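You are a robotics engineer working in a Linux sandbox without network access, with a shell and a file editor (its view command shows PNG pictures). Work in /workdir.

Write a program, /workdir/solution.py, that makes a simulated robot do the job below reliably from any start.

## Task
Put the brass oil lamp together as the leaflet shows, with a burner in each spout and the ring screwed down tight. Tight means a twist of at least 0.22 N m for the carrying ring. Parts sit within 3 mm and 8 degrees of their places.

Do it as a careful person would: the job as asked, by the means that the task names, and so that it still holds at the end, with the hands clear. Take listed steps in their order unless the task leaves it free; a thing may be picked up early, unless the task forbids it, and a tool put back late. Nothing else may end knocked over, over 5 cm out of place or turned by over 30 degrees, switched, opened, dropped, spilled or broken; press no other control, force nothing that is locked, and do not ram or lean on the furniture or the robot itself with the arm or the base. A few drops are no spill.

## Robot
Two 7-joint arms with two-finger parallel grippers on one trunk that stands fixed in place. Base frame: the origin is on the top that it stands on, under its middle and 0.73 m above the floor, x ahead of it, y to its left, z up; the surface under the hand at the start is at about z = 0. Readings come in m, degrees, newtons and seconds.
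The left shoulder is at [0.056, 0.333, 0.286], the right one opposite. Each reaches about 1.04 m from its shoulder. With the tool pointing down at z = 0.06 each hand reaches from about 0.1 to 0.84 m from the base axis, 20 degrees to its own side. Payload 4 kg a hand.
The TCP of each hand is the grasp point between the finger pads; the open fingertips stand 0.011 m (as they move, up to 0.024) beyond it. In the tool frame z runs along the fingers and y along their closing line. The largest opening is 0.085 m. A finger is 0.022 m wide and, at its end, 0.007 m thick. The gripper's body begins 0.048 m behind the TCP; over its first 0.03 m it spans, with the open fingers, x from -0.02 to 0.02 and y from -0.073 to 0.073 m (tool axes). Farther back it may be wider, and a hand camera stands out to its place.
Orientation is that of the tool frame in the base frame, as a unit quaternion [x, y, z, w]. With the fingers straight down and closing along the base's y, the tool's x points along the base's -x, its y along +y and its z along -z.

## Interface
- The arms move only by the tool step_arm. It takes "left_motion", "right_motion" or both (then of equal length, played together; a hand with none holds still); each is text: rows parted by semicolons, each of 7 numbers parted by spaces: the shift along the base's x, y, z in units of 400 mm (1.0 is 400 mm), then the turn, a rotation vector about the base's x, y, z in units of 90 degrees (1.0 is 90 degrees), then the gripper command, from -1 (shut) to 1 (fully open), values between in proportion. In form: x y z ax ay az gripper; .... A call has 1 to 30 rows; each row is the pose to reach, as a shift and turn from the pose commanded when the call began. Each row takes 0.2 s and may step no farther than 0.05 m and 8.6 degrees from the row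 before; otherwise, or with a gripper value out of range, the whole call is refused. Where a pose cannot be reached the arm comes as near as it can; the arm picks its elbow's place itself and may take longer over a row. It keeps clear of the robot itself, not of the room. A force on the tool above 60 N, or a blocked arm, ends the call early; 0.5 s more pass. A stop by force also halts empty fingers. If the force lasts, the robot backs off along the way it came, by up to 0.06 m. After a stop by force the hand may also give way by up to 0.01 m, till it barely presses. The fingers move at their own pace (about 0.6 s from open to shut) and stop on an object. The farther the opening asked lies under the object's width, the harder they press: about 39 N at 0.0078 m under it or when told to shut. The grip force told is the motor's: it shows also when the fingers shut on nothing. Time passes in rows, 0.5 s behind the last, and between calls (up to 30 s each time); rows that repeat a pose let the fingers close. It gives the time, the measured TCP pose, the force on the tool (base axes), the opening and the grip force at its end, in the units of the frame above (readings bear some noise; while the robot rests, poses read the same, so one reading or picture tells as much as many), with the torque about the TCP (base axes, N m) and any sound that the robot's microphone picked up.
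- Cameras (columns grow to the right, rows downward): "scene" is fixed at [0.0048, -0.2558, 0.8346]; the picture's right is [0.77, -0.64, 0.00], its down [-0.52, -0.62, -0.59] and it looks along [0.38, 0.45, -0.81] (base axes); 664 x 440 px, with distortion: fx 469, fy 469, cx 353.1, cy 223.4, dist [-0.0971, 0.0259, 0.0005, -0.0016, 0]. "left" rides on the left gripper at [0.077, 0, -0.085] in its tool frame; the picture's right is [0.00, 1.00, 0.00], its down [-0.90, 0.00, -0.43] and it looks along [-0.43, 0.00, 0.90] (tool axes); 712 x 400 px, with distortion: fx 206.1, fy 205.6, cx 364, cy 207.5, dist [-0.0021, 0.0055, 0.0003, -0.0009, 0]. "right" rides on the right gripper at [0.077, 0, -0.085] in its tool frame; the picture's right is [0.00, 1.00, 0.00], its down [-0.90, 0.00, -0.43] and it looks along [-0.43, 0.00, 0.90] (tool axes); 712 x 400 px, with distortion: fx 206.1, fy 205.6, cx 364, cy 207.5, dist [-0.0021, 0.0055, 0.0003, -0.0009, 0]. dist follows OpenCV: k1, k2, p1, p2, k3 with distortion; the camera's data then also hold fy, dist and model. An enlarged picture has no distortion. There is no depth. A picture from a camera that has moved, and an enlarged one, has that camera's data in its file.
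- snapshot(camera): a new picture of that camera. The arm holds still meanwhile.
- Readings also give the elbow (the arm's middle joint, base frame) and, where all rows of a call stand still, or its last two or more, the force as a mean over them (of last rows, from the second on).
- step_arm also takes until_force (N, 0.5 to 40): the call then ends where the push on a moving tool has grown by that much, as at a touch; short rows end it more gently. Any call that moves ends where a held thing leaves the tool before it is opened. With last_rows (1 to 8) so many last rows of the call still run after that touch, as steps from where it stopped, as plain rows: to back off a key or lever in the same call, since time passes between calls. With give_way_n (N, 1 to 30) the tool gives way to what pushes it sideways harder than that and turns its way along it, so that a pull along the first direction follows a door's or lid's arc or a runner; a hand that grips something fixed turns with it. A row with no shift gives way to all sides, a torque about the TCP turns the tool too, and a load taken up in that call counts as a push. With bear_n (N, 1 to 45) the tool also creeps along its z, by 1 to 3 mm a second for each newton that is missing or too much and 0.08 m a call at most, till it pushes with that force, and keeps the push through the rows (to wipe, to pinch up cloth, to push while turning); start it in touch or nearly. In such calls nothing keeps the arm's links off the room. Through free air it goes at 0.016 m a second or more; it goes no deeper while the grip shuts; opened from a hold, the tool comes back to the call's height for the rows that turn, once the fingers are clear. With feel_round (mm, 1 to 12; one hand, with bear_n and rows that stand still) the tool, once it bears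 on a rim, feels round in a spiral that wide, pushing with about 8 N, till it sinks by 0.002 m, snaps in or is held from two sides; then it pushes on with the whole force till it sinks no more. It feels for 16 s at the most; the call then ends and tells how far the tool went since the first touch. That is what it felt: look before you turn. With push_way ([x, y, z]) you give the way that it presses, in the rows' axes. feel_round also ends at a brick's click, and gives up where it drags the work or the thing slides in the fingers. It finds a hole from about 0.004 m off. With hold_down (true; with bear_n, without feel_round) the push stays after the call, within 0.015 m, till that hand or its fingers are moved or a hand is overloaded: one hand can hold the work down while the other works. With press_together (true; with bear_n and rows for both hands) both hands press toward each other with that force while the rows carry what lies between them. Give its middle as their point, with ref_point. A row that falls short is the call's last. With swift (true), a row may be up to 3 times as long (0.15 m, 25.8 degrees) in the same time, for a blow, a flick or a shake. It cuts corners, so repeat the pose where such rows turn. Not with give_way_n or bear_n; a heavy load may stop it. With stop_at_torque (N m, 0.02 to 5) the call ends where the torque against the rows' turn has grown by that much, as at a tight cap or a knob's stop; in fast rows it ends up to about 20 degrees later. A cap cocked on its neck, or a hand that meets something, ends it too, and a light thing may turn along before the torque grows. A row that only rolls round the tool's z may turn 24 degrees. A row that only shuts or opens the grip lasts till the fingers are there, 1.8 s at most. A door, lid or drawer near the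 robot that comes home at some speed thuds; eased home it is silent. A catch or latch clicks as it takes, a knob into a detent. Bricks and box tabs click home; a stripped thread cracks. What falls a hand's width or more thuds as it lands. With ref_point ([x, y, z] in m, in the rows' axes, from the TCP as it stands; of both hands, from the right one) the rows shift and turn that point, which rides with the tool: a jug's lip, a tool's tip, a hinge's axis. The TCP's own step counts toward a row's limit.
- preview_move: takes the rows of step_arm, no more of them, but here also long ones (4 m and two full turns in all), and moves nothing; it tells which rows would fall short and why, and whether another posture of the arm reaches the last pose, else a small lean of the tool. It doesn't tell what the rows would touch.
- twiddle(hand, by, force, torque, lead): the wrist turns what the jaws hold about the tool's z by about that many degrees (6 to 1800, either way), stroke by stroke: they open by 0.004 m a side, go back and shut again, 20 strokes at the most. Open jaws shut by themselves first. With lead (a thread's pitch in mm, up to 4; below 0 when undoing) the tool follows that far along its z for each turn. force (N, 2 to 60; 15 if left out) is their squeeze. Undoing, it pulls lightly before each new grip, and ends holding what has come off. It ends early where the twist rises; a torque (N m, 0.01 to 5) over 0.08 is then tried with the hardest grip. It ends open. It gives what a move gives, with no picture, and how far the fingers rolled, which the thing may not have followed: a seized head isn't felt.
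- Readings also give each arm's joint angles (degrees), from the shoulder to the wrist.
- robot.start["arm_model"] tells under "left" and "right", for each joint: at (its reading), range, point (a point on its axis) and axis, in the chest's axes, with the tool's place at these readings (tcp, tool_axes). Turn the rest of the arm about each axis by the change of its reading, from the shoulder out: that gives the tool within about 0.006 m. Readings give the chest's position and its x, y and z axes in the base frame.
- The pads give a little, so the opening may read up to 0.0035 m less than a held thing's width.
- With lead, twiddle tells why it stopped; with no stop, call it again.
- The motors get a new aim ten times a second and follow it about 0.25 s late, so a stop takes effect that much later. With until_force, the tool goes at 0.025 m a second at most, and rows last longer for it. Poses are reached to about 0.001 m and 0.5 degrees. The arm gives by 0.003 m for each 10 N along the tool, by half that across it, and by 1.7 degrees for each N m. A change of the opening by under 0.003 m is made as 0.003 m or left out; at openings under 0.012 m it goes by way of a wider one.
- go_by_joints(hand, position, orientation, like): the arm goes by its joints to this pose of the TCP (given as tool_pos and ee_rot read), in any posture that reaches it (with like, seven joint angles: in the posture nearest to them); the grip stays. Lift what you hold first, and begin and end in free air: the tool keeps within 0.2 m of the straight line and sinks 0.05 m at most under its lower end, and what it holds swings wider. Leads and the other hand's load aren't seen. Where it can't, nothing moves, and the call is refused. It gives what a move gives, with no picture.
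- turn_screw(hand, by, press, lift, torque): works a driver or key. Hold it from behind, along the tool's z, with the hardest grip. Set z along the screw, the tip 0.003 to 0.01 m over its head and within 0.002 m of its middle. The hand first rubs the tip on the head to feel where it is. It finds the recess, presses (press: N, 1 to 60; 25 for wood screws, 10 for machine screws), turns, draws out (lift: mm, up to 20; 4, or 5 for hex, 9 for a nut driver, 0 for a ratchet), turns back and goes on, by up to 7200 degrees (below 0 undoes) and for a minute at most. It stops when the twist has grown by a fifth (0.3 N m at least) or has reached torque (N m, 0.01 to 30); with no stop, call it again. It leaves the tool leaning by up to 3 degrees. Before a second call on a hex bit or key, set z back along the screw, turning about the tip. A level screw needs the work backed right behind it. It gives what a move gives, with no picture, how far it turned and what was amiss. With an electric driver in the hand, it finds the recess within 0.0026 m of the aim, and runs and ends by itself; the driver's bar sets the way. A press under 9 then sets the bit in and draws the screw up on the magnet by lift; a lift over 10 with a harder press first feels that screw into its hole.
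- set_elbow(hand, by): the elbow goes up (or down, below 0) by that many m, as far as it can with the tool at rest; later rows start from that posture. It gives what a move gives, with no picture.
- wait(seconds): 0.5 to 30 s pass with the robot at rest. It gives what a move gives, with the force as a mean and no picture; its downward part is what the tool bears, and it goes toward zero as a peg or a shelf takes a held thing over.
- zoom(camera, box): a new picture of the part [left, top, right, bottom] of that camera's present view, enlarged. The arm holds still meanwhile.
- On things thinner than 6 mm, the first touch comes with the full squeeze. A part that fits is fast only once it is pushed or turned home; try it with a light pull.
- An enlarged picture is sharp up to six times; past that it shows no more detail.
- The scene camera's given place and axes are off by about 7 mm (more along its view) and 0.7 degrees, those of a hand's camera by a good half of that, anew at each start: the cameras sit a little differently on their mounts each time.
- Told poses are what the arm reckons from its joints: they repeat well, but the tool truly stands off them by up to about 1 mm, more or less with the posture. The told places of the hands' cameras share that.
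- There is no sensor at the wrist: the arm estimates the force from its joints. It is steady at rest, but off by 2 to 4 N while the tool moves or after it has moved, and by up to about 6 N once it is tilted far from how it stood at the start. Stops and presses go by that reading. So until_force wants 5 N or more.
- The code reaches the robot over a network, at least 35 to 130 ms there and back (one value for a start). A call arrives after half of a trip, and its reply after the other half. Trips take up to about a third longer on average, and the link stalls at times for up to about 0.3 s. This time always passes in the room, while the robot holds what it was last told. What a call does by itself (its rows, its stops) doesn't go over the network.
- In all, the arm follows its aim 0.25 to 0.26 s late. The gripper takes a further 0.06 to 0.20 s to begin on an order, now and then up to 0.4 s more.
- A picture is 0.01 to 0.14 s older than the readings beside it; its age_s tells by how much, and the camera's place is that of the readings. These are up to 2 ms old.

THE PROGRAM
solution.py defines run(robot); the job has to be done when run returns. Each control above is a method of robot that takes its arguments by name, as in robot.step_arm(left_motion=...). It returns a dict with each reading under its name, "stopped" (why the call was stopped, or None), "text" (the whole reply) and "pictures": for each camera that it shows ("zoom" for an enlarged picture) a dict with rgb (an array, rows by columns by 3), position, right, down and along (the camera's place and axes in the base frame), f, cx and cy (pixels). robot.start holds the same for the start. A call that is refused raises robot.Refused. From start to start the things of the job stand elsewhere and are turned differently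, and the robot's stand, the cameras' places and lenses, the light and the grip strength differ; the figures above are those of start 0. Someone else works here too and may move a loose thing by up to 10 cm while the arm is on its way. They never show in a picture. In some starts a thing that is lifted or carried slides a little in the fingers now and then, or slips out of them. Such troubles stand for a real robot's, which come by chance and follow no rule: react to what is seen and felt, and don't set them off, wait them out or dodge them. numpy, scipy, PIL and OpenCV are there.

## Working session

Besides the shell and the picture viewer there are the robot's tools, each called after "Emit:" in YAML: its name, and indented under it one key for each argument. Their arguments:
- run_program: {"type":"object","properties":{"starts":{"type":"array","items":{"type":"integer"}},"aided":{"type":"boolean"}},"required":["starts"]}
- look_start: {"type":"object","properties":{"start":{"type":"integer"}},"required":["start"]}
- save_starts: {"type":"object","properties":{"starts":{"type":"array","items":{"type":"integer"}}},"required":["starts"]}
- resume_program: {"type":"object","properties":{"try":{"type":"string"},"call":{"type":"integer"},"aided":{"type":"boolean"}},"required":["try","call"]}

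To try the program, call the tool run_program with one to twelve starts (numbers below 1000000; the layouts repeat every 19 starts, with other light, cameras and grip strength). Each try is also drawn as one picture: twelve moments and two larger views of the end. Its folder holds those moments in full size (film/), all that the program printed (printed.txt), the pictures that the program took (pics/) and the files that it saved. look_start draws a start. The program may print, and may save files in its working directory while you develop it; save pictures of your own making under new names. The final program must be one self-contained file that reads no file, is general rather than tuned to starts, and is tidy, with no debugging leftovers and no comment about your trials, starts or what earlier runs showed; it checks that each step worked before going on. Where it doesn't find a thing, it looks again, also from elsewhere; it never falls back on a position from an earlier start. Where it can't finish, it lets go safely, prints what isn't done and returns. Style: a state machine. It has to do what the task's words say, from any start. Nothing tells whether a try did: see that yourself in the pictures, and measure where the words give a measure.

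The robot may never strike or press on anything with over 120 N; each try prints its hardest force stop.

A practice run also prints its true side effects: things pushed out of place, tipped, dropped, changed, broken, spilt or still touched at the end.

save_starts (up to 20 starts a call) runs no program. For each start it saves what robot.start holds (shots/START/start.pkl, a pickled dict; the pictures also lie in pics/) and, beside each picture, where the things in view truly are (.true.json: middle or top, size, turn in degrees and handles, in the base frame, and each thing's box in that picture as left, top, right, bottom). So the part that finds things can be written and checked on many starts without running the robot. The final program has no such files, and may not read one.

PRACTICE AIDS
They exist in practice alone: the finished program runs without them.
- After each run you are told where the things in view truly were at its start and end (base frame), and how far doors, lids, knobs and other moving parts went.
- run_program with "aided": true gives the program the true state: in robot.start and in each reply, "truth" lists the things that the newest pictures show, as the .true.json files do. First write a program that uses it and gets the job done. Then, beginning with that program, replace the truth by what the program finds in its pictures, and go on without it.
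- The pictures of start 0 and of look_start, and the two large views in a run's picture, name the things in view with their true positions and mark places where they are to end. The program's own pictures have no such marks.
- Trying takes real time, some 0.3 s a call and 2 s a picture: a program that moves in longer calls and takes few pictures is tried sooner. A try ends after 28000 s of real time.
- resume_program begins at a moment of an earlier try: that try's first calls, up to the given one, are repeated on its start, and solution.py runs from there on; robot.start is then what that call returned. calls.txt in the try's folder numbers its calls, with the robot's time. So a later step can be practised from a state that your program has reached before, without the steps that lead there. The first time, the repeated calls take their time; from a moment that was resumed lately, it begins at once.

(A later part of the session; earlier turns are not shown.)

```bash
cd /workdir && export PYTHONPATH=$PYTHONPATH:/workdir && cat src/m6_cell.py; cat span.py resurveys.py
```

```text
# ---------------------------------------------------------------- the work place

LEAFLET_ORDER = [FONT, BURNER, BURNER, BURNER, BURNER, DOME, SHADE, RING]
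SEARCH_ORDER = [FONT, SHADE, DOME, RING, FONT, SHADE, BURNER]
STATIONS = np.array([(0.33, 0.33), (0.39, 0.11)])
TABLE_HALF = 0.59
ALOFT = 0.08
SIGHTING = leeway((3, 3, 1.5), (0.5, 0.5, 5))
SEAT_SLACK = leeway((1, 1, 1), (0.3, 0.3, 8))
LEANING = turns("z", range(0, 360, 45)) @ pose((-2 * MM, 0, 4.4 * MM)) @ turn("y", 22)


class Cell:
    """The robot, and all that is known to stand on the table."""

    def __init__(self, robot):
        self.robot, self.readings = robot, dict(robot.start)
        self.arms = {hand: Arm(self, hand) for hand in HANDS}
        self.active = None
        self.rng = np.random.default_rng(0)
        self.surveys = 0
        self.furniture, self.blank = [], np.zeros((80, 420), bool)
        self.foot = None
        self.mounted = []
        self.loose = []
        self.doubted = []
        self.handled = set()

    def call(self, name, **arguments):
        self.readings.update(getattr(self.robot, name)(**arguments))
        return self.readings

    def lamp(self):
        return [self.foot, *self.mounted] if self.foot else []

    def on_lamp(self, model):
        return [body for body in self.mounted if body.model is model]

    def unmounted(self):
        return [model for k, model in enumerate(LEAFLET_ORDER) if LEAFLET_ORDER[:k].count(model) >= len(self.on_lamp(model))]

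    def in_line(self, shade, degrees):
        return abs((yaw_of(shade.pose) - yaw_of(self.mounted[0].pose) + 45) % 90 - 45) < degrees

    def height_over_seat(self, part):
        return (part.pose - self.foot.pose)[2, 3] - STACK[part.model][0]

    def things(self, *without):
        return [body for body in (*self.furniture, *self.lamp(), *self.loose) if body not in without]

    def obstacles(self, *without):
        return [MAST, *PEDESTALS, *([] if self.furniture else [ANYTHING]), *self.things(*without)]

    def round_the_lamp(self):
        """The room where the lamp might stand if someone has pushed it."""
        top = 0.276 if self.on_lamp(RING) else 0.236 if self.on_lamp(SHADE) else 0.226
        return [Body(ROOM, pose((*self.foot.pose[:2, 3], top)))] if self.foot else []

    def seats(self, model, *without):
        """The free places on the lamp for such a part."""
        height, entry = STACK[model]
        if model is BURNER:
            spouts = [self.mounted[0].pose @ quarter @ pose((SPOUT_REACH, 0, height)) for quarter in QUARTERS]
            burners = [body for body in self.things(*without) if body.model is BURNER]
            return [Seat(spout, entry, hover=0.012 if self.on_lamp(SHADE) else Seat.hover) for spout in spouts
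                    if all(apart(spout, burner.pose)[0] > 0.02 for burner in burners)]
        axes = self.mounted[0].pose[:3, :3] if model is SHADE else None
        return [Seat(pose(self.foot.pose[:3, 3] + UP * height, axes), entry, 4 if model is SHADE else 0)]

    def free_spots(self, part):
        """Places on the bare table, well in from its ends and with room around them; the handiest first."""
        across = self.furniture[0].pose[1, 3] + np.linspace(-1, 1, 47) * (TABLE_HALF - 0.13)
        spots = np.array([(x, y, 0.01) for x in np.arange(0.16, 0.5, 0.02) for y in across if abs(y) < 0.57])
        room, headroom = (np.min([body.distance(spots + UP * height) for body in self.obstacles(part)], axis=0)
                          - part.model.radius for height in (0, 0.13))
        reach = np.min([np.abs(np.linalg.norm((spots - shoulder)[:, :2], axis=1) - 0.37)
                        for shoulder in SHOULDERS.values()], axis=0)
        scores = (np.minimum(room, 0.06) + 0.3 * np.minimum(headroom, 0.12) - 0.3 * reach
                  - 0.03 * np.linalg.norm(spots - part.middle, axis=1))
        order = varied_best(scores, (spots / 0.15).round(), 0.03)
        return [spots[k] * (1, 1, 0) for k in order if room[k] > 0.015][:4]

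    def table_seats(self, part, tilt):
        """Free places on the table for the part, with its axis tilted by so many degrees."""
        resting = Body(part.model, turn("y", tilt) @ turn("z", np.degrees(np.arctan2(part.pose[2, 1], -part.pose[2, 0]))))
        under = np.r_[resting.middle[:2], resting.lowest]
        return [Seat(shifted(resting.pose, spot - under)) for spot in self.free_spots(part)]

    # ---- sharing the table between the arms

    def park(self, arm):
        arm.travel(shifted(pointing(180 + 45 * arm.side), (0.3, 0.62 * arm.side, 0.38)))

    def park_both(self):
        for arm in self.arms.values():
            arm.rise(0.38)
        for arm in sorted(self.arms.values(), key=lambda arm: -abs(arm.tool[1, 3])):
            self.park(arm)
        self.active = None

    def use(self, hand):
        """One arm works at a time; the other waits beside the table."""
        arm = self.arms[hand]
        if self.active not in (None, arm):
            self.park(self.active)
        self.active = arm
        return arm

    def use_for(self, body):
        """The arm on the body's side; in the middle, the one that is at work."""
        side = body.middle[1] + (0.07 * self.active.side if self.active else 0)
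        return self.use("left" if side > 0 else "right")

    # ---- keeping track of things

    def check_surroundings(self, arm, goal):
        """Before a hand goes down: the lamp must still be in place, and so must the parts that an empty hand will be among."""
        low = arm.held is None and clearance(goal[None], arm.balls(), [], 1)[0] < 0.1
        near = [body for body in self.loose if low and np.linalg.norm((body.middle - goal[:3, 3])[:2]) < 0.2]
        glance = arm.glance()
        for body in self.lamp()[:2] + near:
            others = self.obstacles(body)
            if body not in self.doubted and brass_share([glance], body, others) < 0.55:
                share = brass_share([arm.look(body.middle, body.model.radius + 0.03)], body, others, 4 * MM)
                log("   doubt", body.model.name, "%.2f" % share)
                if share < 0.45:
                    self.doubted.append(body)
                    raise Trouble(f"the {body.model.name} has been moved")

    def refit(self, body, views, slack, frame=None):
        """How the body has to be moved to match the views, of which the last is new."""
        others = self.things(body)
        views = [view for view in views if visible_edges(view, body, others)[3].sum() > 30] or views
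        seen, agrees = fit_pose(views[-1:], body, 3 * MM, np.minimum(slack, leeway(2, 3)), others, frame)
        if agrees < LOST:
            log("   lost", body.model.name, agrees)
            raise Trouble(f"the {body.model.name} is not where it was")
        new, both = fit_pose(views, seen, 2 * MM, slack, others, frame)
        log("   refit", body.model.name, "%.2f %.2f" % (agrees, both), (new.middle - body.middle) * 1e3, "%.1f deg" % apart(new.pose, body.pose)[1])
        return new.pose @ inverse(body.pose)

    def follow_part(self, part, views):
        change = self.refit(part, views, LOOSE)
        if not part.model.folds:
            axes = least_turn(part.pose[:3, 2], change[:3, :3] @ part.pose[:3, 2])
            change = pose(carry(change, part.middle), axes) @ pose(-part.middle)
        part.pose = change @ part.pose

    def follow_lamp(self, body, views, spot, slack=SIGHTING):
        """Shifts and turns the lamp so that this body of it matches the views best at the spot; gives that change."""
        change = self.refit(body, views, slack, pose(spot))
        change = pose(carry(change, spot)) @ turn("z", yaw_of(change) * bool(body.model.folds)) @ pose(-spot)
        log("      lamp", (carry(change, spot) - spot) * 1e3, "%.1f deg" % yaw_of(change))
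        for moved in self.lamp():
            moved.pose = change @ moved.pose
        return change

    def close_views(self, arm, body, count, earlier=()):
        views = list(earlier)
        for _ in range(count):
            views.append(arm.look_anew(body, views))
        return views

    def inspect(self, part):
        """Measures a loose part closely from several sides, and gives the views."""
        arm, views = self.use_for(part), []
        others = self.things(part)
        for count, enough in ((2, SURE), (1, FAIR)):
            views = self.close_views(arm, part, count, views)
            fits = [fit_pose(views, part, 4 * MM, others=others)]
            if fits[0][1] < SURE:
                brass = [body for body in others if body.model.stuff == "brass"]
                fits.append(best_match(part.model, Evidence(views, "brass", brass), others, self.rng, around(part, 0.05)))
            body, agrees = max(fits, key=lambda fit: fit[1])
            log("inspect", part.model.name, [round(f[1], 2) for f in fits], body and (body.middle * 1e3), body and round(tilt_of(body.pose), 1))
            if agrees > 0.45:
                part.pose = body.pose
            if agrees > enough:
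                return views
        self.loose.remove(part)
        raise Trouble(f"the {part.model.name} is not where it was")

    def calibrate(self, arm):
        """Looks at the foot from all round, which tells how the hand's camera sits."""
        views = self.close_views(arm, self.foot, 6)
        for view in views:
            view.doubt = 0.2 * MM
        foot, agrees = fit_pose(views, self.foot, 12 * MM, ON_TABLE, self.mounted, sway=leeway(6, 0.5))
        log("calibrate", arm.hand, fmt(views[0].mount), foot.pose[:3, 3] * 1e3, agrees)
        if agrees < SURE:
            raise Trouble("the foot is not where it was")
        arm.mount, arm.calibrated, self.foot.pose = views[0].mount, True, foot.pose
        arm.learn_bias(views)
        log("bias", arm.bias * 1e3)

    def find_foot(self, views):
        foot, agrees = fit_pose(views, self.foot, 3 * MM, others=self.mounted) if self.foot else (None, 0)
        if agrees < FAIR:
            foot = find(FOOT, views, [], self.rng)
        elif misfit(foot, self.foot) < 2 * MM:
            return
        if foot is None:
            raise Trouble("the foot is not to be seen")
        for body in self.mounted:
            body.pose = shifted(body.pose, (foot.pose - self.foot.pose)[:3, 3])
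        self.foot = foot

    def find_lamp(self, arm):
        """A short search for the lamp alone, by a hand that holds a part."""
        views, spot = [], self.foot.pose[:2, 3]
        for side in (arm.side, -arm.side):
            arm.travel(shifted(pointing(180), (*spot + (-0.03, 0.08 * side), HIGH - 0.03)))
            views.append(arm.panorama())
        self.find_foot(views)
        for font in self.on_lamp(FONT):
            guesses = [Body(FONT, font.pose @ turn("z", spin)) for spin in sorted(range(-40, 41, 10), key=abs)]
            seen = best_fit(views, guesses, 4 * MM, SEAT_SLACK, [self.foot], enough=0.75)[0]
            change = font.pose @ turn("z", yaw_of(seen.pose) - yaw_of(font.pose)) @ inverse(font.pose)
            for body in self.mounted:
                body.pose = change @ body.pose

    def find_furniture(self, views):
        if self.furniture and all(fit_pose(views, body, 3 * MM, others=self.things(body))[1] > 0.5 for body in self.furniture):
            return
        found = []
        for model in (LEAFLET, BURNER_BOARD, PEGGED_BOARD):
            body = find(model, views, found + (self.lamp() if model is LEAFLET else []), self.rng)
            if body is None:
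                raise Trouble(f"the {model.name} is not to be seen")
            found.append(Body(model, shifted(body.pose, -UP * body.pose[2, 3])))
        facing = [board.pose @ turn("z", 0 if board.pose[:3, 0] @ found[0].pose[:3, 0] > 0 else 180) for board in found[1:]]
        facing.sort(key=lambda frame: frame[:3, 3] @ found[0].pose[:3, 1])
        self.furniture = [found[0], Body(BURNER_BOARD, facing[0]), Body(PEGGED_BOARD, facing[1])]

    def find_loose(self, views):
        """Keeps the loose parts that are still in place and searches for the rest."""
        fits = [fit_pose(views, body, 2 * MM, leeway(2, 3), self.things(body)) for body in self.loose]
        self.loose = [body for body, (_, agrees) in zip(self.loose, fits) if agrees > 0.7 or body.lowest > ALOFT]
        leaflet = self.furniture[0]
        mark_blank(views, leaflet, self.blank)
        table = np.array([(0, -TABLE_HALF), (leaflet.pose[0, 3] + 0.1, TABLE_HALF)]) + (0, leaflet.pose[1, 3])
        for model in SEARCH_ORDER:
            for _ in range(self.unmounted().count(model) - sum(body.model is model for body in self.loose)):
                body = find(model, views, [leaflet, *self.lamp(), *self.loose], self.rng, table)
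                log("found", model.name, body and (body.middle * 1e3), body and round(tilt_of(body.pose)))
                self.loose += [body] if body else []

    def read_seat(self, views, model, seat, before):
        """Notes whether such a part is on the seat.  One that sits askew counts as loose."""
        others = self.lamp() + [body for body in before if body.model is not model and body.model in self.unmounted()]
        guesses = [body for body in before if body.model is model and model.folds]
        guesses += [Body(model, shifted(seat.pose, UP * rise) @ turn("z", spin))
                    for rise in ((0, 4 * MM) if model is RING else [0])
                    for spin in (np.arange(0, 360 / model.folds, 12) if model.folds else [0])]
        body, agrees = best_fit(views, guesses, 4 * MM, SEAT_SLACK, others, enough=0.75)
        brass = brass_share(views, body, others)
        log("   on lamp?", model.name, "%.2f %.2f" % (agrees, brass), body.pose[:3, 3] * 1e3, "%.0f" % yaw_of(body.pose))
        if model is BURNER and agrees < SURE and not brass < 0.5:
            leaning, better = best_fit(views, [Body(model, seat.pose @ lean) for lean in LEANING], 2 * MM, leeway(1, 4), others)
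            log("      leaning? %.2f" % better, (leaning.pose - seat.pose)[:3, 3] * 1e3, round(tilt_of(leaning.pose)))
            if better > max(agrees + 0.05, FAIR) and tilt_of(leaning.pose) > 10:
                self.loose.append(leaning)
                return
        if np.nanmean([agrees, brass]) > 0.65:
            self.mounted.append(body)

    def read_lamp(self, arm):
        """Sees which of the kinds of part that have been handled sit on the foot, in the leaflet's order."""
        before, views = self.mounted, self.close_views(arm, self.foot, 3)
        self.follow_lamp(self.foot, views, self.foot.middle)
        self.mounted, self.loose = [], [body for body in self.loose if body.lowest < ALOFT]
        for model in dict.fromkeys(LEAFLET_ORDER):
            for seat in self.seats(model) if model in self.handled else []:
                self.read_seat(views, model, seat, before)
            if model is not BURNER and not self.on_lamp(model):
                break
        for shade in self.on_lamp(SHADE):
            if not self.on_lamp(RING) and not self.in_line(shade, 4):
                self.mounted.remove(shade)
                self.loose.append(shade)

    def survey(self):
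        """Looks over the whole table with both hands, each time from somewhat other places."""
        stations = STATIONS + self.rng.uniform(-1, 1, STATIONS.shape) * min(0.03 * self.surveys, 0.07)
        self.surveys += 1
        views = []
        for arm in sorted(self.arms.values(), key=lambda arm: arm is not self.active):
            self.use(arm.hand).rise()
            own = []
            for x, y in stations:
                arm.travel(shifted(pointing(180), (x, y * arm.side, HIGH)))
                own.append(arm.panorama())
            views += own
            self.find_foot(views)
            if not arm.calibrated:
                self.calibrate(arm)
                for view in own:
                    view.remount(arm.mount)
        self.find_furniture(views)
        if self.handled:
            self.read_lamp(self.active)
        self.find_loose(views)
import glob,sys,os
from PIL import Image
from mont import mont
run,a,b=sys.argv[1],int(sys.argv[2]),int(sys.argv[3])
d=glob.glob(f'runs/{run}')[0]
L={int(l.split()[0]):l.split() for l in open(d+'/calls.txt')}
zs=[k for k in L if L[k][3]=='zoom']
files=sorted(glob.glob(d+'/pics/*_zoom.png'),key=lambda f:int(os.path.basename(f).split('_')[0]))
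sel=[(k,f) for k,f in zip(zs,files) if a<=k<=b]
print(' '.join(f"{k}:{L[k][1]}{'z' if L[k][3]=='zoom' else '' if L[k][3]=='step_arm' else 'J'}" for k in range(a,b+1) if k in L))
mont([Image.open(f).convert('RGB').resize((445,250)) for k,f in sel],4,sys.argv[4],[f'call {k} t={L[k][1]}' for k,f in sel])
import glob,sys
for d in sorted(glob.glob('runs/'+sys.argv[1]+'_start*')):
    L=[l.split() for l in open(d+'/calls.txt')]
    pan=[];i=0
    while i<len(L)-3:
        if all(L[i+k][3]=='zoom' for k in range(4)): pan.append((int(L[i][0]),float(L[i][1]))); i+=4
        else: i+=1
    groups=[]
    for p in pan[4:]:
        if groups and p[1]-groups[-1][-1][1]<45: groups[-1].append(p)
        else: groups.append([p])
    print(d[-3:],'first survey',[p[1] for p in pan[:4]],'later:',[(g[0],len(g)) for g in groups], 'end',L[-1][1])
```

```bash
cd /workdir && cat src/m4_arms.py
```

```text
# ---------------------------------------------------------------- the robot's reach and shape

UPPER_ARM, FOREARM, WRIST = 0.4208, 0.3143, 0.3095
SHOULDERS = {"left": np.array([0.06, 0.333, 0.286]), "right": np.array([0.06, -0.333, 0.286])}
JOINT_SIGNS = {"left": np.array([-1, 1, 1, 1, 1, 1, 1]), "right": np.array([1, 1, -1, 1, -1, 1, -1])}
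JOINT_LIMITS = np.array([175, 126, 175, 145, 175, 117, 175])
SWIVELS = np.arange(-50, 51, 10) + 0.01
FLANGE = np.diag([-1.0, -1.0, 1.0])
LENS = pose((0.077, 0, -0.085), [[0, -0.9018, -0.4321], [1, 0, 0], [0, -0.4321, 0.9018]])
PICTURE_SIZE, PICTURE_CENTRE, PICTURE_FOCUS = np.array([712, 400]), np.array([364, 207]), 206
WIDEST = 0.085
HIGH = 0.42
SETTLE = 3
LONG_STEP, CARRY_STEP, ROW_TURN = 0.047, 0.028, 8.2
FELL_SHORT = "out of reach"


class Trouble(Exception):
    """A step did not work out; the job has to look again and try anew."""


class NoRoute(Trouble):
    """There is no free way to a pose."""


def pointing(heading, lean=0.0, roll=0.0):
    """Tool that points down, leaning towards the heading; with no roll its camera trails behind."""
    return turn("z", heading) @ turn("y", 180 - lean) @ turn("z", roll)


def linkage(hand, joints):
    """For each row of joint angles: the tool's pose, the joints' places, and how the tool moves with each joint."""
    angles = (np.radians(joints) * JOINT_SIGNS[hand]).T[..., None]
    x, y, z = np.broadcast_to(np.eye(3)[:, None], (3, len(joints), 3))
    place, hinges, places = np.broadcast_to(SHOULDERS[hand], x.shape), [], []
    for k, (cos, sin) in enumerate(zip(np.cos(angles), np.sin(angles))):
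        hinges.append((y if k % 2 else z) * JOINT_SIGNS[hand][k])
        places.append(place)
        if k % 2:
            z, x = cos * z + sin * x, cos * x - sin * z
            place = place + (UPPER_ARM, FOREARM, WRIST)[k // 2] * z
        else:
            x, y = cos * x + sin * y, cos * y - sin * x
    tools, hinges, places = np.tile(np.eye(4), (len(joints), 1, 1)), np.stack(hinges, 1), np.stack(places, 1)
    tools[:, :3] = np.stack([-x, -y, z, place], -1)
    return tools, places, np.concatenate([np.cross(hinges, place[:, None] - places), hinges], -1)


def track(hand, joints, paths):
    """Joint angles along each path, which the arm follows by the least motion of its joints; nan where it falls short."""
    joints, trail = np.broadcast_to(joints, (len(paths), 7)), []
    for aims in np.swapaxes(paths, 0, 1):
        for _ in range(2):
            tools, _, slopes = linkage(hand, joints)
            miss = np.c_[(aims - tools)[:, :3, 3], np.cross(tools[:, :3, :3], aims[:, :3, :3], axis=1).sum(2) / 2]
            step = slopes @ np.linalg.solve(np.swapaxes(slopes, 1, 2) @ slopes + 1e-4 * np.eye(6), miss[..., None])
            joints = np.clip(joints + np.degrees(step[..., 0]), -JOINT_LIMITS, JOINT_LIMITS)
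        trail.append(np.where(np.abs(miss).max(1, keepdims=True) < 0.02, joints, np.nan))
    return np.stack(trail, 1)


def spare_travel(joints):
    return np.minimum((JOINT_LIMITS - np.abs(joints)).min(-1), joints[..., 3] - 12)


def awkwardness(joints):
    """Cost of a posture: the elbow off to one side, the shoulder twisted, a joint near its end, the wrist straight."""
    aside, spare = np.sin(np.radians(joints[..., 1:3])).prod(-1), spare_travel(joints)
    strain = ((aside / 0.55) ** 2 + 3 * ramp(np.abs(joints[..., [0, 2]]).max(-1), 75, 150)
              + 4 * ramp(spare, 25, 5) ** 2 + ramp(np.abs(joints[..., 5]), 25, 0))
    return np.where(spare > 4, strain, np.inf)


def ball_joint(axes, flip):
    return (np.arctan2(axes[..., 1, 2] * flip, axes[..., 0, 2] * flip), np.arccos(np.clip(axes[..., 2, 2], -1, 1)) * flip,
            np.arctan2(axes[..., 2, 1] * flip, -axes[..., 2, 0] * flip))


def postures(hand, tools):
    """Joint angles for each tool pose, over elbow swivels and both wrist flips, and how awkward each is."""
    span = (tools[:, :3, 3] - WRIST * tools[:, :3, 2] - SHOULDERS[hand])[:, None]
    length = np.linalg.norm(span, axis=-1, keepdims=True)
    way = span / length
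    raised = unit(UP - way[..., 2:] * way)
    ahead = np.clip((UPPER_ARM ** 2 - FOREARM ** 2 + length ** 2) / (2 * length), 0, UPPER_ARM - 1e-6)
    swivel = np.radians(SWIVELS)[:, None]
    outward = np.cos(swivel) * raised + np.sin(swivel) * np.cross(way, raised)
    elbow = ahead * way + np.sqrt(UPPER_ARM ** 2 - ahead ** 2) * outward
    hinge = unit(np.cross(elbow, span))
    upper, lower = (np.stack([np.cross(hinge, z), hinge, z], -1) for z in (unit(elbow), unit(span - elbow)))
    shoulder = ball_joint(upper, np.where(upper[..., 2, 0] <= 0, 1, -1))
    bend = np.arccos(np.clip((upper[..., 2] * lower[..., 2]).sum(-1), -1, 1))
    wrist = np.swapaxes(lower, -1, -2) @ tools[:, None, :3, :3] @ FLANGE
    joints = np.concatenate([np.stack([*shoulder, bend, *ball_joint(wrist, flip)], -1) for flip in (1, -1)], 1)
    joints = np.degrees(joints) * JOINT_SIGNS[hand]
    return joints, awkwardness(joints) + np.tile(SWIVELS / 100, 2) ** 2


def strain_along(hand, tools):
    """Awkwardness of holding one kind of posture through the poses along the last axis of tools."""
    joints, strain = postures(hand, tools.reshape(-1, 4, 4))
    joints, strain = joints.reshape(*tools.shape[:-2], -1, 7), strain.reshape(*tools.shape[:-2], -1)
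    wraps = (np.abs(np.diff(joints[..., 4:], axis=-3)) > 120).any(-1).any(-2)
    return np.where(wraps, np.inf, strain.max(-2))


def filled(x, y, z, radius):
    """Balls (middle and radius) that fill a box."""
    lines = [np.linspace(low + radius, high - radius, int(np.ceil((high - low) / radius / 1.8 - 0.12)))
             if high - low > 2 * radius else [(low + high) / 2] for low, high in (x, y, z)]
    return np.stack(np.meshgrid(*lines, radius), -1).reshape(-1, 4)


def strung(start, end, half, radius):
    """Balls that fill a link of the gripper between two points (y, z), half wide along x."""
    count = int(np.linalg.norm(np.subtract(end, start)) / radius / 1.2) + 2
    return np.concatenate([filled((-half, half), (y, y), (z, z), radius) for y, z in np.linspace(start, end, count)])


def fingertip(width):
    """How far the fingers reach beyond the TCP at this opening."""
    return np.sqrt(0.057 ** 2 - (width / 2 - 0.0052) ** 2) - 0.0321


@cache
def gripper_balls(width):
    half, tip = width / 2 / MM, fingertip(width) / MM
    pivot, knuckle = np.array([half + 8, tip - 44]), np.array([57 + half / 8, -64 - half * 0.56])
    finger = np.concatenate([
        filled((-11, 11), (half, half + 6.5), (tip - 37, tip), 3.25),
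        [(x, half + y, tip - 1, 1) for x in (-10, -5, 0, 5, 10) for y in (1, 5.5)],
        filled((-11, 11), (half + 6.5, half + 13.5), (tip - 39, tip - 7), 3.5),
        strung((13, -76), pivot, 20, 7), strung(pivot, pivot + (17, -5), 14, 7), strung(pivot + (17, -5), knuckle, 14, 8)])
    body = [filled((-20, 20), (-24, 24), (-80, -48), 8), filled((-30, 30), (-50, 50), (-104, -74), 13),
            filled((-56, -30), (-17, 17), (-122, -82), 12), filled((68, 98), (-15, 15), (-116, -84), 12),
            filled((30, 80), (-13, 13), (-134, -102), 13), filled((25, 80), (-47, 47), (-180, -136), 17),
            filled((0, 0), (0, 0), (-200, -80), 41), filled((0, 0), (0, 0), (-365, -130), 52)]
    return np.concatenate([finger, finger * (1, -1, 1, 1), *body]) * MM


def balls_of(body):
    """The body's surface as balls of no size, in the frame that its pose is given in."""
    return np.insert(carry(body.pose, body.model.sparse), 3, 0, axis=1)


def clearance(tools, balls, bodies, far=0.03):
    """For each tool pose, how far the balls stay from the table and the bodies (up to far)."""
    points = balls[:, :3] @ np.swapaxes(tools[:, :3, :3], 1, 2) + tools[:, None, :3, 3]
    radii = np.broadcast_to(balls[:, 3], points.shape[:2])
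    gaps = np.minimum(points[..., 2] - radii, far)
    box = np.array([points.min((0, 1)), points.max((0, 1))]) + np.array([[-1], [1]]) * (far + balls[:, 3].max())
    for body in bodies:
        if np.linalg.norm(body.middle - body.middle.clip(*box)) > body.model.radius:
            continue
        near = np.nonzero(np.square(points - body.middle).sum(-1) < np.square(body.model.radius + far + radii))
        if len(near[0]):
            gaps[near] = np.minimum(gaps[near], body.distance(points[near]) - radii[near])
    return gaps.min(1)


def between(start, goal, count):
    """So many poses on the straight way to the goal, without the start."""
    shares = np.linspace(0, 1, count + 1)[1:, None]
    whole = Rotation.from_matrix(goal[:3, :3] @ start[:3, :3].T).as_rotvec()
    tools = np.tile(start, (count, 1, 1))
    tools[:, :3, :3] = Rotation.from_rotvec(shares * whole).as_matrix() @ start[:3, :3]
    tools[:, :3, 3] += shares * (goal - start)[:3, 3]
    return tools


def line(start, goal, step):
    """The same, at most a step or a row's turn apart."""
    length, angle = apart(start, goal)
    return between(start, goal, int(max(length / step, angle / ROW_TURN)) + 1)


def through(corners, stretch, spacing):
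    """The stretches (line or between) from each corner to the next."""
    return np.concatenate([stretch(a, b, spacing) for a, b in zip(corners, corners[1:])])


def paced(tools, step):
    """Picks from closely spaced poses as few as the limits for one row allow."""
    rows, last = [], tools[0]
    for before, tool in zip(tools, tools[1:]):
        length, angle = apart(last, tool)
        if length > step or angle > ROW_TURN:
            rows.append(before)
            last = before
    return rows + [tools[-1]]


def righted(tool, level):
    """The pose raised to that level, leaning less and less."""
    upright = Rotation.from_matrix(least_turn(tool[:3, 2], -UP)).as_rotvec()
    return np.array([pose((*tool[:2, 3], level), Rotation.from_rotvec(share * upright).as_matrix() @ tool[:3, :3])
                     for share in np.linspace(0, 1, 5)])


def lifted(hand, tool, level):
    """The pose raised to that level; it leans less where the arm would strain otherwise."""
    tools = righted(tool, level)
    strain = strain_along(hand, np.stack(np.broadcast_arrays(tools, tool), 1)).min(1)
    return tools[np.argmin(np.minimum(strain, 30) + np.arange(5) / 2)]


def crossings(hand, first, last, count=100):
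    """Ways between two poses, straight or bowed outwards: rolling either way round, or as the wrist's joints turn."""
    leans = [Rotation.from_matrix(least_turn(-UP, end[:3, 2])) for end in (first, last)]
    yaws = [yaw_of(lean.inv().as_matrix() @ end[:3, :3]) for lean, end in zip(leans, (first, last))]
    leaning, roll = np.linspace(leans[0].as_rotvec(), leans[1].as_rotvec(), count), (yaws[1] - yaws[0]) % 360
    midway = np.sin(np.linspace(0, np.pi, count))[:, None]
    turnings = [Rotation.from_rotvec(leaning * (1 - droop * midway)).as_matrix()
                @ (turns("z", yaws[0] + np.linspace(0, by, count)) @ pointing(180))[:, :3, :3]
                for by in (roll, roll - 360) for droop in (0, 0.8)]
    leaving, arriving = postures(hand, np.array([first, last]))[0][:, len(SWIVELS) // 2::len(SWIVELS)]
    turnings += [linkage(hand, np.linspace(a, b, count))[0][:, :3, :3] for a in leaving for b in arriving]
    ways = np.tile(np.eye(4), (2, len(turnings), count, 1, 1))
    ways[..., :3, :3], ways[..., :3, 3] = turnings, np.linspace(first[:3, 3], last[:3, 3], count)
    ways[1, ..., :3, 3] += midway * (0.1, 0, 0)
    return ways.reshape(-1, count, 4, 4)


@dataclass
class Route:
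    """Rows up and across, rows down to the goal, and how awkward the arm's posture is from there on."""
    across: list
    down: list
    strain: float


class Router:
    """Plans one arm's way, with what it holds, past everything that is known."""

    def __init__(self, arm):
        self.hand, self.joints, self.start = arm.hand, arm.reading("joint angles"), arm.tool
        self.balls, self.bodies, self.things = arm.balls(), arm.obstacles(), arm.cell.things()
        self.shunned = arm.cell.round_the_lamp()
        self.step = CARRY_STEP if arm.held else LONG_STEP

    def least_gap(self, end):
        return clearance(end[None], self.balls, self.bodies, 6 * MM)[0] - 1.5 * MM

    def is_free(self, corners):
        """Whether the way through the corners comes no nearer to anything than it begins."""
        return clearance(through(corners, line, 8 * MM), self.balls, self.bodies).min() > self.least_gap(corners[0])

    def way_up(self, end):
        """The nearest pose at, behind or beside the end from which the way up is free; None if there is none."""
        ways = [-end[:3, 2], *turns("z", range(0, 360, 45))[:, :3, 0]]
        vias = [end] + [shifted(end, way * length) for length in (0.02, 0.045, 0.08) for way in ways]
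        return next((via for via in vias
                     if self.is_free([end, via, pose((*via[:2, 3], max(via[2, 3], HIGH)), via[:3, :3])])), None)

    def judge(self, joints, paths, working):
        """For each path: the joints' travel, the strain on the way and over its last poses, and the joint angles."""
        trails = track(self.hand, joints, paths)
        steps = np.abs(np.diff(trails, axis=1)).max(2)
        risks = 6 * ramp(steps.max(1), 10, 30) + 9 * ramp(spare_travel(trails[:, 20:]).min(1), 10, 0)
        strains = np.where(np.isnan(risks), np.inf, risks + awkwardness(trails[:, -working:]).max(1))
        return np.nansum(steps, axis=1) / 150, strains, trails

    def keeps_clear(self, across, trail, least):
        """Whether the tool on its way across, and the forearm all the way, keep their distance."""
        away = np.linalg.norm(across[:, None, :3, 3] - across[[0, -1], :3, 3], axis=2).min(1)
        joints = linkage(self.hand, trail[20::4])[1]
        forearm = np.insert(np.linspace(joints[:, 3], joints[:, 5], 7).reshape(-1, 3), 3, 0.05, axis=1)
        return (clearance(np.eye(4)[None], forearm, self.things)[0] > 0
                and (clearance(across, self.balls, self.bodies) > np.minimum(least + 0.3 * away, 0.025)).all()
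                and clearance(across, self.balls, self.shunned).min() > -0.01)

    def by_rows(self, goal, via, onward):
        """The best route that comes down to the goal by way of via, as low as is safe; None if there is none."""
        out = self.way_up(self.start)
        shut_in, out = out is None, self.start if out is None else out
        lowest = max(out[2, 3], via[2, 3])
        legs = [([self.start] * 3, [goal] * 3)] + [
            ([self.start, out, lifted(self.hand, out, level)], [lifted(self.hand, via, level), via, goal])
            for level in np.arange(lowest, max(lowest, HIGH) + 0.03, 0.04)]
        options = [(up, across, down) for up, down in legs
                   if clearance(np.array([up[-1], down[0]]), self.balls, self.shunned).min() > 0
                   for across in crossings(self.hand, up[-1], down[0])]
        if not options:
            return None
        work = through([goal, goal, *onward], between, 4)
        paths = np.array([np.concatenate([through(up, between, 10), across, through(down, between, 10), work])
< truncated lines 289-290 >
...elf.joints, paths, len(work))
        lengths = np.linalg.norm(np.diff(paths[..., :3, 3], axis=1), axis=2).sum(1)
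        costs = efforts + strains + 8 * paths[:, 70, 2, 3] + 3 * lengths
        least = min(self.least_gap(self.start), self.least_gap(goal))
        for k in np.argsort(costs)[:np.isfinite(costs).sum()]:
            up, across, down = options[k]
            if self.keeps_clear(across[::3], trails[k], least) and (shut_in or self.is_free(up)) and self.is_free(down[::-1]):
                rows = paced(np.concatenate([up[1:2], line(up[1], up[2], 8 * MM), across]), self.step)
                aside = [] if up[1] is self.start else [*line(self.start, out, 0.02), out]
                return Route(aside + rows, self.descent(*down), strains[k])
        return None

    def ascent(self, level):
        """Rows up to that level: round whatever hangs over the hand, and turning or drawing in where the arm has to."""
        via = self.way_up(self.start)
        via = self.start if via is None else via
        inward = unit((SHOULDERS[self.hand] + (0.33, 0, 0) - via[:3, 3]) * (1, 1, 0))
        tops = [pose(top[:3, 3] + inward * drawn) @ turn("z", yaw) @ pose(axes=top[:3, :3])
                for top in righted(via, level)[::2] for yaw in (0, -45, 45, -90, 90) for drawn in (0, 0.08, 0.16)]
        legs = [[self.start, via, shifted(via, UP * share * (level - via[2, 3])), top] for share in (0.01, 0.5) for top in tops]
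        efforts, strains, _ = self.judge(self.joints, np.array([through(leg, between, 12) for leg in legs]), 1)
        costs = 3 * efforts + np.minimum(strains, 1000)
        leg = next((legs[k] for k in np.argsort(costs) if self.is_free(legs[k][1:])), legs[0])
        return [*line(self.start, via, 0.02), *paced([via, *through(leg[1:], line, 8 * MM)], self.step)]

    def descent(self, top, via, goal):
        rows = list(line(top, via, min(self.step, 0.04))) if top[2, 3] > via[2, 3] + 5 * MM else []
        return rows if via is goal else [*rows, via, *line(via, goal, 0.02)]

    def from_above(self, goal, via, onward):
        """A pose high above the goal, the posture there that leads down best, and the strain that this leads to."""
        top, work = lifted(self.hand, via, max(via[2, 3], HIGH)), through([goal, goal, *onward], between, 4)
        (joints,), (strains,) = postures(self.hand, top[None])
        path = np.concatenate([through([top, via, goal], between, 20), work])
        efforts, ends, _ = self.judge(joints, np.broadcast_to(path, (len(joints), *path.shape)), len(work))
        costs = efforts + ends + 0.3 * strains + np.abs(joints - self.joints).max(1) / 300
        return top, joints[costs.argmin()], ends[costs.argmin()]


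class Hand:
    """The gripper and what it holds, as they block the view of the hand's own camera."""

    def __init__(self, tool, width):
        balls = gripper_balls(width)
        balls = balls[balls[:, 2] > -0.07]
        self.middles, self.radii = carry(tool, balls[:, :3]), balls[:, 3] + 1.3 * MM

    def hides(self, points, eye):
        sight, middles = points - eye, self.middles - eye
        length = np.linalg.norm(sight, axis=1, keepdims=True)
        along = sight / length @ middles.T
        return ((np.square(middles).sum(1) - along ** 2 < self.radii ** 2) & (along < length + self.radii)).any(1)


class Arm:
    """One arm with its gripper and camera."""

    def __init__(self, cell, hand):
        self.cell, self.hand = cell, hand
        self.side = 1 if hand == "left" else -1
        self.opening = WIDEST
        self.held, self.held_width = None, 0.0
        self.mount, self.cast, self.calibrated = np.eye(4), None, False
        self.bias = np.zeros(3)
        self.setbacks = []

    def reading(self, name):
        return np.array(self.cell.readings[f"{self.hand}_{name}"])

    @property
    def tool(self):
        return pose(self.reading("tool_pos") + self.bias, Rotation.from_quat(self.reading("ee_rot")).as_matrix())

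    @property
    def width(self):
        return float(self.reading("width"))

    @property
    def load(self):
        """The held part where it is now."""
        return Body(self.held.model, self.tool @ self.held.pose)

    def balls(self):
        own = gripper_balls(self.width)
        return own if self.held is None else np.concatenate([own, balls_of(self.held)])

    def limbs(self):
        tool = self.tool
        joints = [SHOULDERS[self.hand], self.reading("elbow"), carry(tool, -WRIST * UP), tool[:3, 3]]
        return [Body(LIMB, pose(a, least_turn(UP, b - a))) for a, b in zip(joints, joints[1:])]

    def obstacles(self):
        return self.cell.obstacles() + [limb for arm in self.cell.arms.values() if arm is not self for limb in arm.limbs()]

    def reluctance(self, tools):
        """Cost of working at these poses: with the idle arm, far across the table, or where it went wrong before."""
        places = tools[..., :3, 3]
        span = np.linalg.norm((places - SHOULDERS[self.hand])[..., :2], axis=-1)
        costs = (0.75 * (self is not self.cell.active) + 8 * ramp(-self.side * places[..., 1], 0.1, 0.35)
                 + 20 * ramp(span, 0.58, 0.68))
        for tool in self.setbacks:
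            alike = (tools * tool)[..., :3, :3].sum((-1, -2))
            costs = costs + 6 * ramp(alike, 1.5, 2.7) * ramp(np.linalg.norm(places - tool[:3, 3], axis=-1), 0.06, 0.03)
        return costs

    def follow(self, tools, **guards):
        """Plays the poses as rows; tells why they ended early, if they did."""
        grip, tools = 2 * self.opening / WIDEST - 1, through([self.tool, *tools], line, LONG_STEP + MM)
        for first in range(0, len(tools), 30):
            start, part = self.tool, tools[first:first + 30]
            rows = [[*(tool - start)[:3, 3] / 0.4,
                     *Rotation.from_matrix(tool[:3, :3] @ start[:3, :3].T).as_rotvec(degrees=True) / 90, grip]
                    for tool in part]
            text = "; ".join(" ".join(f"{value:.5f}" for value in row) for row in rows)
            stopped = self.cell.call("step_arm", **{f"{self.hand}_motion": text}, **guards)["stopped"]
            if stopped: log("   stopped:", "touch" if "as much as was asked" in stopped else stopped, self.tool[:3, 3] * 1e3, self.reading("contact_force"), self.width)
            if self.held is not None and ("left the tool" in (stopped or "") or self.width < 0.5 * self.held_width - 2 * MM):
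                self.held = None
                raise Trouble(f"a part slipped out of the {self.hand} hand")
            length, angle = apart(self.tool, part[-1])
            if stopped or angle > 3 or (length > 4 * MM and "bear_n" not in guards):
                return stopped or FELL_SHORT
        return None

    def slide(self, goal, step=0.02, **guards):
        return self.follow(line(self.tool, goal, step), **guards)

    def move(self, goal, step=0.02):
        """Goes straight through free air and comes to rest."""
        stopped = self.follow([*line(self.tool, goal, step), *[goal] * SETTLE])
        if stopped:
            raise Trouble(f"the {self.hand} arm did not arrive: {stopped}")

    def home_in(self, goal):
        """Like move, and again while that leaves it off to one side."""
        for _ in range(3):
            self.move(goal, 0.01)
            if np.linalg.norm((self.tool - goal)[:2, 3]) < 0.3 * MM:
                break

    def nudge(self, shift, spin):
        """Shifts the commanded pose, and turns it about the vertical through the held part."""
        axis = pose(self.load.pose[:3, 3])
        self.follow(between(self.tool, shifted(axis @ turn("z", spin) @ inverse(axis) @ self.tool, shift), 2))

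    def back_out(self, distance):
        start = self.tool
        self.follow([start @ pose((0, 0, -distance * share)) for share in (0.05, 0.13, 0.27, 0.47, 0.7, 0.9, 1, 1, 1, 1)])

    @property
    def wrist(self):
        """The last joint's angle about the tool's z."""
        return self.reading("joint angles")[6] * JOINT_SIGNS[self.hand][6]

    def set_opening(self, opening):
        self.opening = float(np.clip(opening, 0, WIDEST))
        self.follow([self.tool] * 2)

    def rise(self, level=HIGH):
        if self.tool[2, 3] < level - 0.01:
            self.follow(Router(self).ascent(level))

    def jump(self, goal, like):
        """Goes by the joints, high above everything, into the given posture."""
        self.rise()
        log("  jump", self.hand, self.reading("joint angles"), like)
        if self.tool[2, 3] > HIGH - 0.05:
            with logged(self.cell.robot.Refused):
                self.cell.call("go_by_joints", hand=self.hand, position=goal[:3, 3].tolist(), like=like.tolist(),
                               orientation=Rotation.from_matrix(goal[:3, :3]).as_quat().tolist())

    def route_to(self, goal, onward, afresh):
        """Plans the way.  Where rows alone lead to a bad posture, or with afresh, the arm takes a better one first."""
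        router = Router(self)
        via = router.way_up(goal)
        if via is None:
            raise NoRoute(f"no free way down for the {self.hand} arm")
        route = None if afresh else router.by_rows(goal, via, onward)
        excess = (route.strain if route else np.inf) - (5 if self.held else 0.8 if len(onward) else 2)
        if excess > 0:
            top, like, strain = router.from_above(goal, via, onward)
            if strain < excess and router.is_free([goal, via, top]):
                self.jump(top, like)
                route = Router(self).by_rows(goal, via, onward)
        if route is None:
            raise NoRoute(f"no free route for the {self.hand} arm")
        return route

    def travel(self, goal, onward=()):
        """Goes to the goal, in a posture that suits the poses that come after it, and looks before it goes down."""
        for afresh in (False, True):
            route = self.route_to(goal, onward, afresh)
            stopped = self.follow(route.across + ([] if route.down else [goal] * SETTLE))
            if route.down and not stopped:
                self.cell.check_surroundings(self, goal)
                stopped = self.follow(route.down + [goal] * SETTLE)
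            log("  travel", self.hand, len(route.across), len(route.down), "%.1f" % route.strain, self.reading("joint angles").round(), stopped)
            if stopped != FELL_SHORT:
                break
        if stopped:
            raise Trouble(f"the {self.hand} arm did not arrive: {stopped}")

    def travel_to_any(self, goals, costs):
        """Goes to the cheapest and easiest of these poses that is free."""
        joints, strain = postures(self.hand, goals)
        costs = costs + (strain + np.abs(joints - self.reading("joint angles"))[..., 3:].sum(-1) / 80).min(1)
        balls, obstacles = self.balls(), self.obstacles()
        for k in np.argsort(costs)[:np.isfinite(costs).sum()]:
            if clearance(goals[k][None], balls, obstacles)[0] > 0.02:
                with suppress(NoRoute):
                    return self.travel(goals[k])
        raise NoRoute(f"no free pose for the {self.hand} arm")

    def _zoom(self, box):
        return self.cell.call("zoom", camera=self.hand, box=[int(side) for side in box])["pictures"]["zoom"]

    def _view(self, picture, doubt):
        record(self, picture)
        self.cast = self.cast or table_hue(picture["rgb"])
        view = View(picture, self.mount, self.cast, doubt)
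        view.tool, view.blockers = self.tool, [Hand(self.tool, self.width)] + ([self.load] if self.held else [])
        return view

    def learn_bias(self, views):
        """Finds the constant by which the tool's readings differ from where its camera says it is."""
        slopes = np.concatenate([np.c_[np.eye(3), view.tool[:3, :3]] for view in views])
        misses = np.concatenate([(view.told - view.tool @ LENS)[:3, 3] for view in views])
        self.bias = self.bias + np.linalg.lstsq(slopes, misses, rcond=0.05)[0][:3]

    def share_seen(self, tool, points):
        """How many of the points the camera would see with the tool at that pose."""
        camera = tool @ LENS
        local = carry(inverse(camera), points)
        seen = (np.abs(local[:, :2]) * PICTURE_FOCUS < local[:, 2:] * 0.4 * PICTURE_SIZE).all(1)
        for blocker in (Hand(tool, self.width), Body(self.held.model, tool @ self.held.pose), *self.cell.lamp()):
            if seen.any():
                seen[seen] = ~blocker.hides(points[seen], camera[:3, 3])
        return seen.mean()

    def look(self, point, radius, doubt=0.2 * MM):
        """Enlarged picture of what lies within the radius of the point."""
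        local = carry(inverse(self.tool @ LENS @ self.mount), point)
        depth = max(local[2], 0.02)
        half = np.clip(PICTURE_FOCUS * radius * np.linalg.norm(local) / depth ** 2, 30, 198) * np.array([1.78, 1])
        middle = np.clip(PICTURE_CENTRE + PICTURE_FOCUS * local[:2] / depth, half, PICTURE_SIZE - half)
        return self._view(self._zoom([*middle - half, *middle + half]), doubt)

    def glance(self):
        """The camera's whole picture."""
        return self._view(self._zoom([0, 0, *PICTURE_SIZE]), 2 * MM)

    def panorama(self):
        """What the camera sees ahead of the fingers, enlarged nearly three times."""
        tiles = [self._zoom((left, top, left + 242, top + 136)) for left in (125, 361) for top in (0, 130)]
        whole = dict(tiles[0], rgb=np.zeros((776, 1400, 3), np.uint8))
        for tile in tiles:
            ratio = whole["f"] / tile["f"]
            warp = np.array([[ratio, 0, whole["cx"] - ratio * tile["cx"]], [0, ratio, whole["cy"] - ratio * tile["cy"]]])
            cv2.warpAffine(tile["rgb"], warp, (1400, 776), whole["rgb"], cv2.INTER_LINEAR, cv2.BORDER_TRANSPARENT)
        return self._view(whole, 1.2 * MM)

    def look_anew(self, body, earlier=()):
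        """Close view of the body, from another direction than the earlier views."""
        distance = 0.16 + 1.3 * body.model.radius
        sights = unit(np.array([(side, -0.3, 1) for side in (-0.42, 0, 0.42)]))
        goals = np.array([pose(body.middle) @ pointing(heading, lean, roll) @ pose(-carry(LENS, sight * distance))
                          for heading in range(0, 360, 30) for lean, roll in ((0, 0), (25, 0), (25, 180), (45, 0))
                          for sight in sights])
        eyes, points = (goals @ LENS)[:, :3, 3], carry(body.pose, body.model.sparse)
        hidden = [np.any([other.hides(eyes, point) for other in self.cell.obstacles(body)], axis=0)
                  for point in points[::1 + len(points) // 12]]
        alike = sum(ramp(unit(eyes - body.middle) @ unit(view.eye - body.middle), 0.75, 0.99) for view in earlier)
        costs = 2 * ramp(-goals[:, 2, 2], 0.9, 0.7) + 7 * alike + 15 * np.mean(hidden, axis=0)
        self.travel_to_any(goals, costs + self.cell.rng.random(len(goals)))
        return self.look(body.middle, body.model.radius + 0.012, 0.4 * MM)
```

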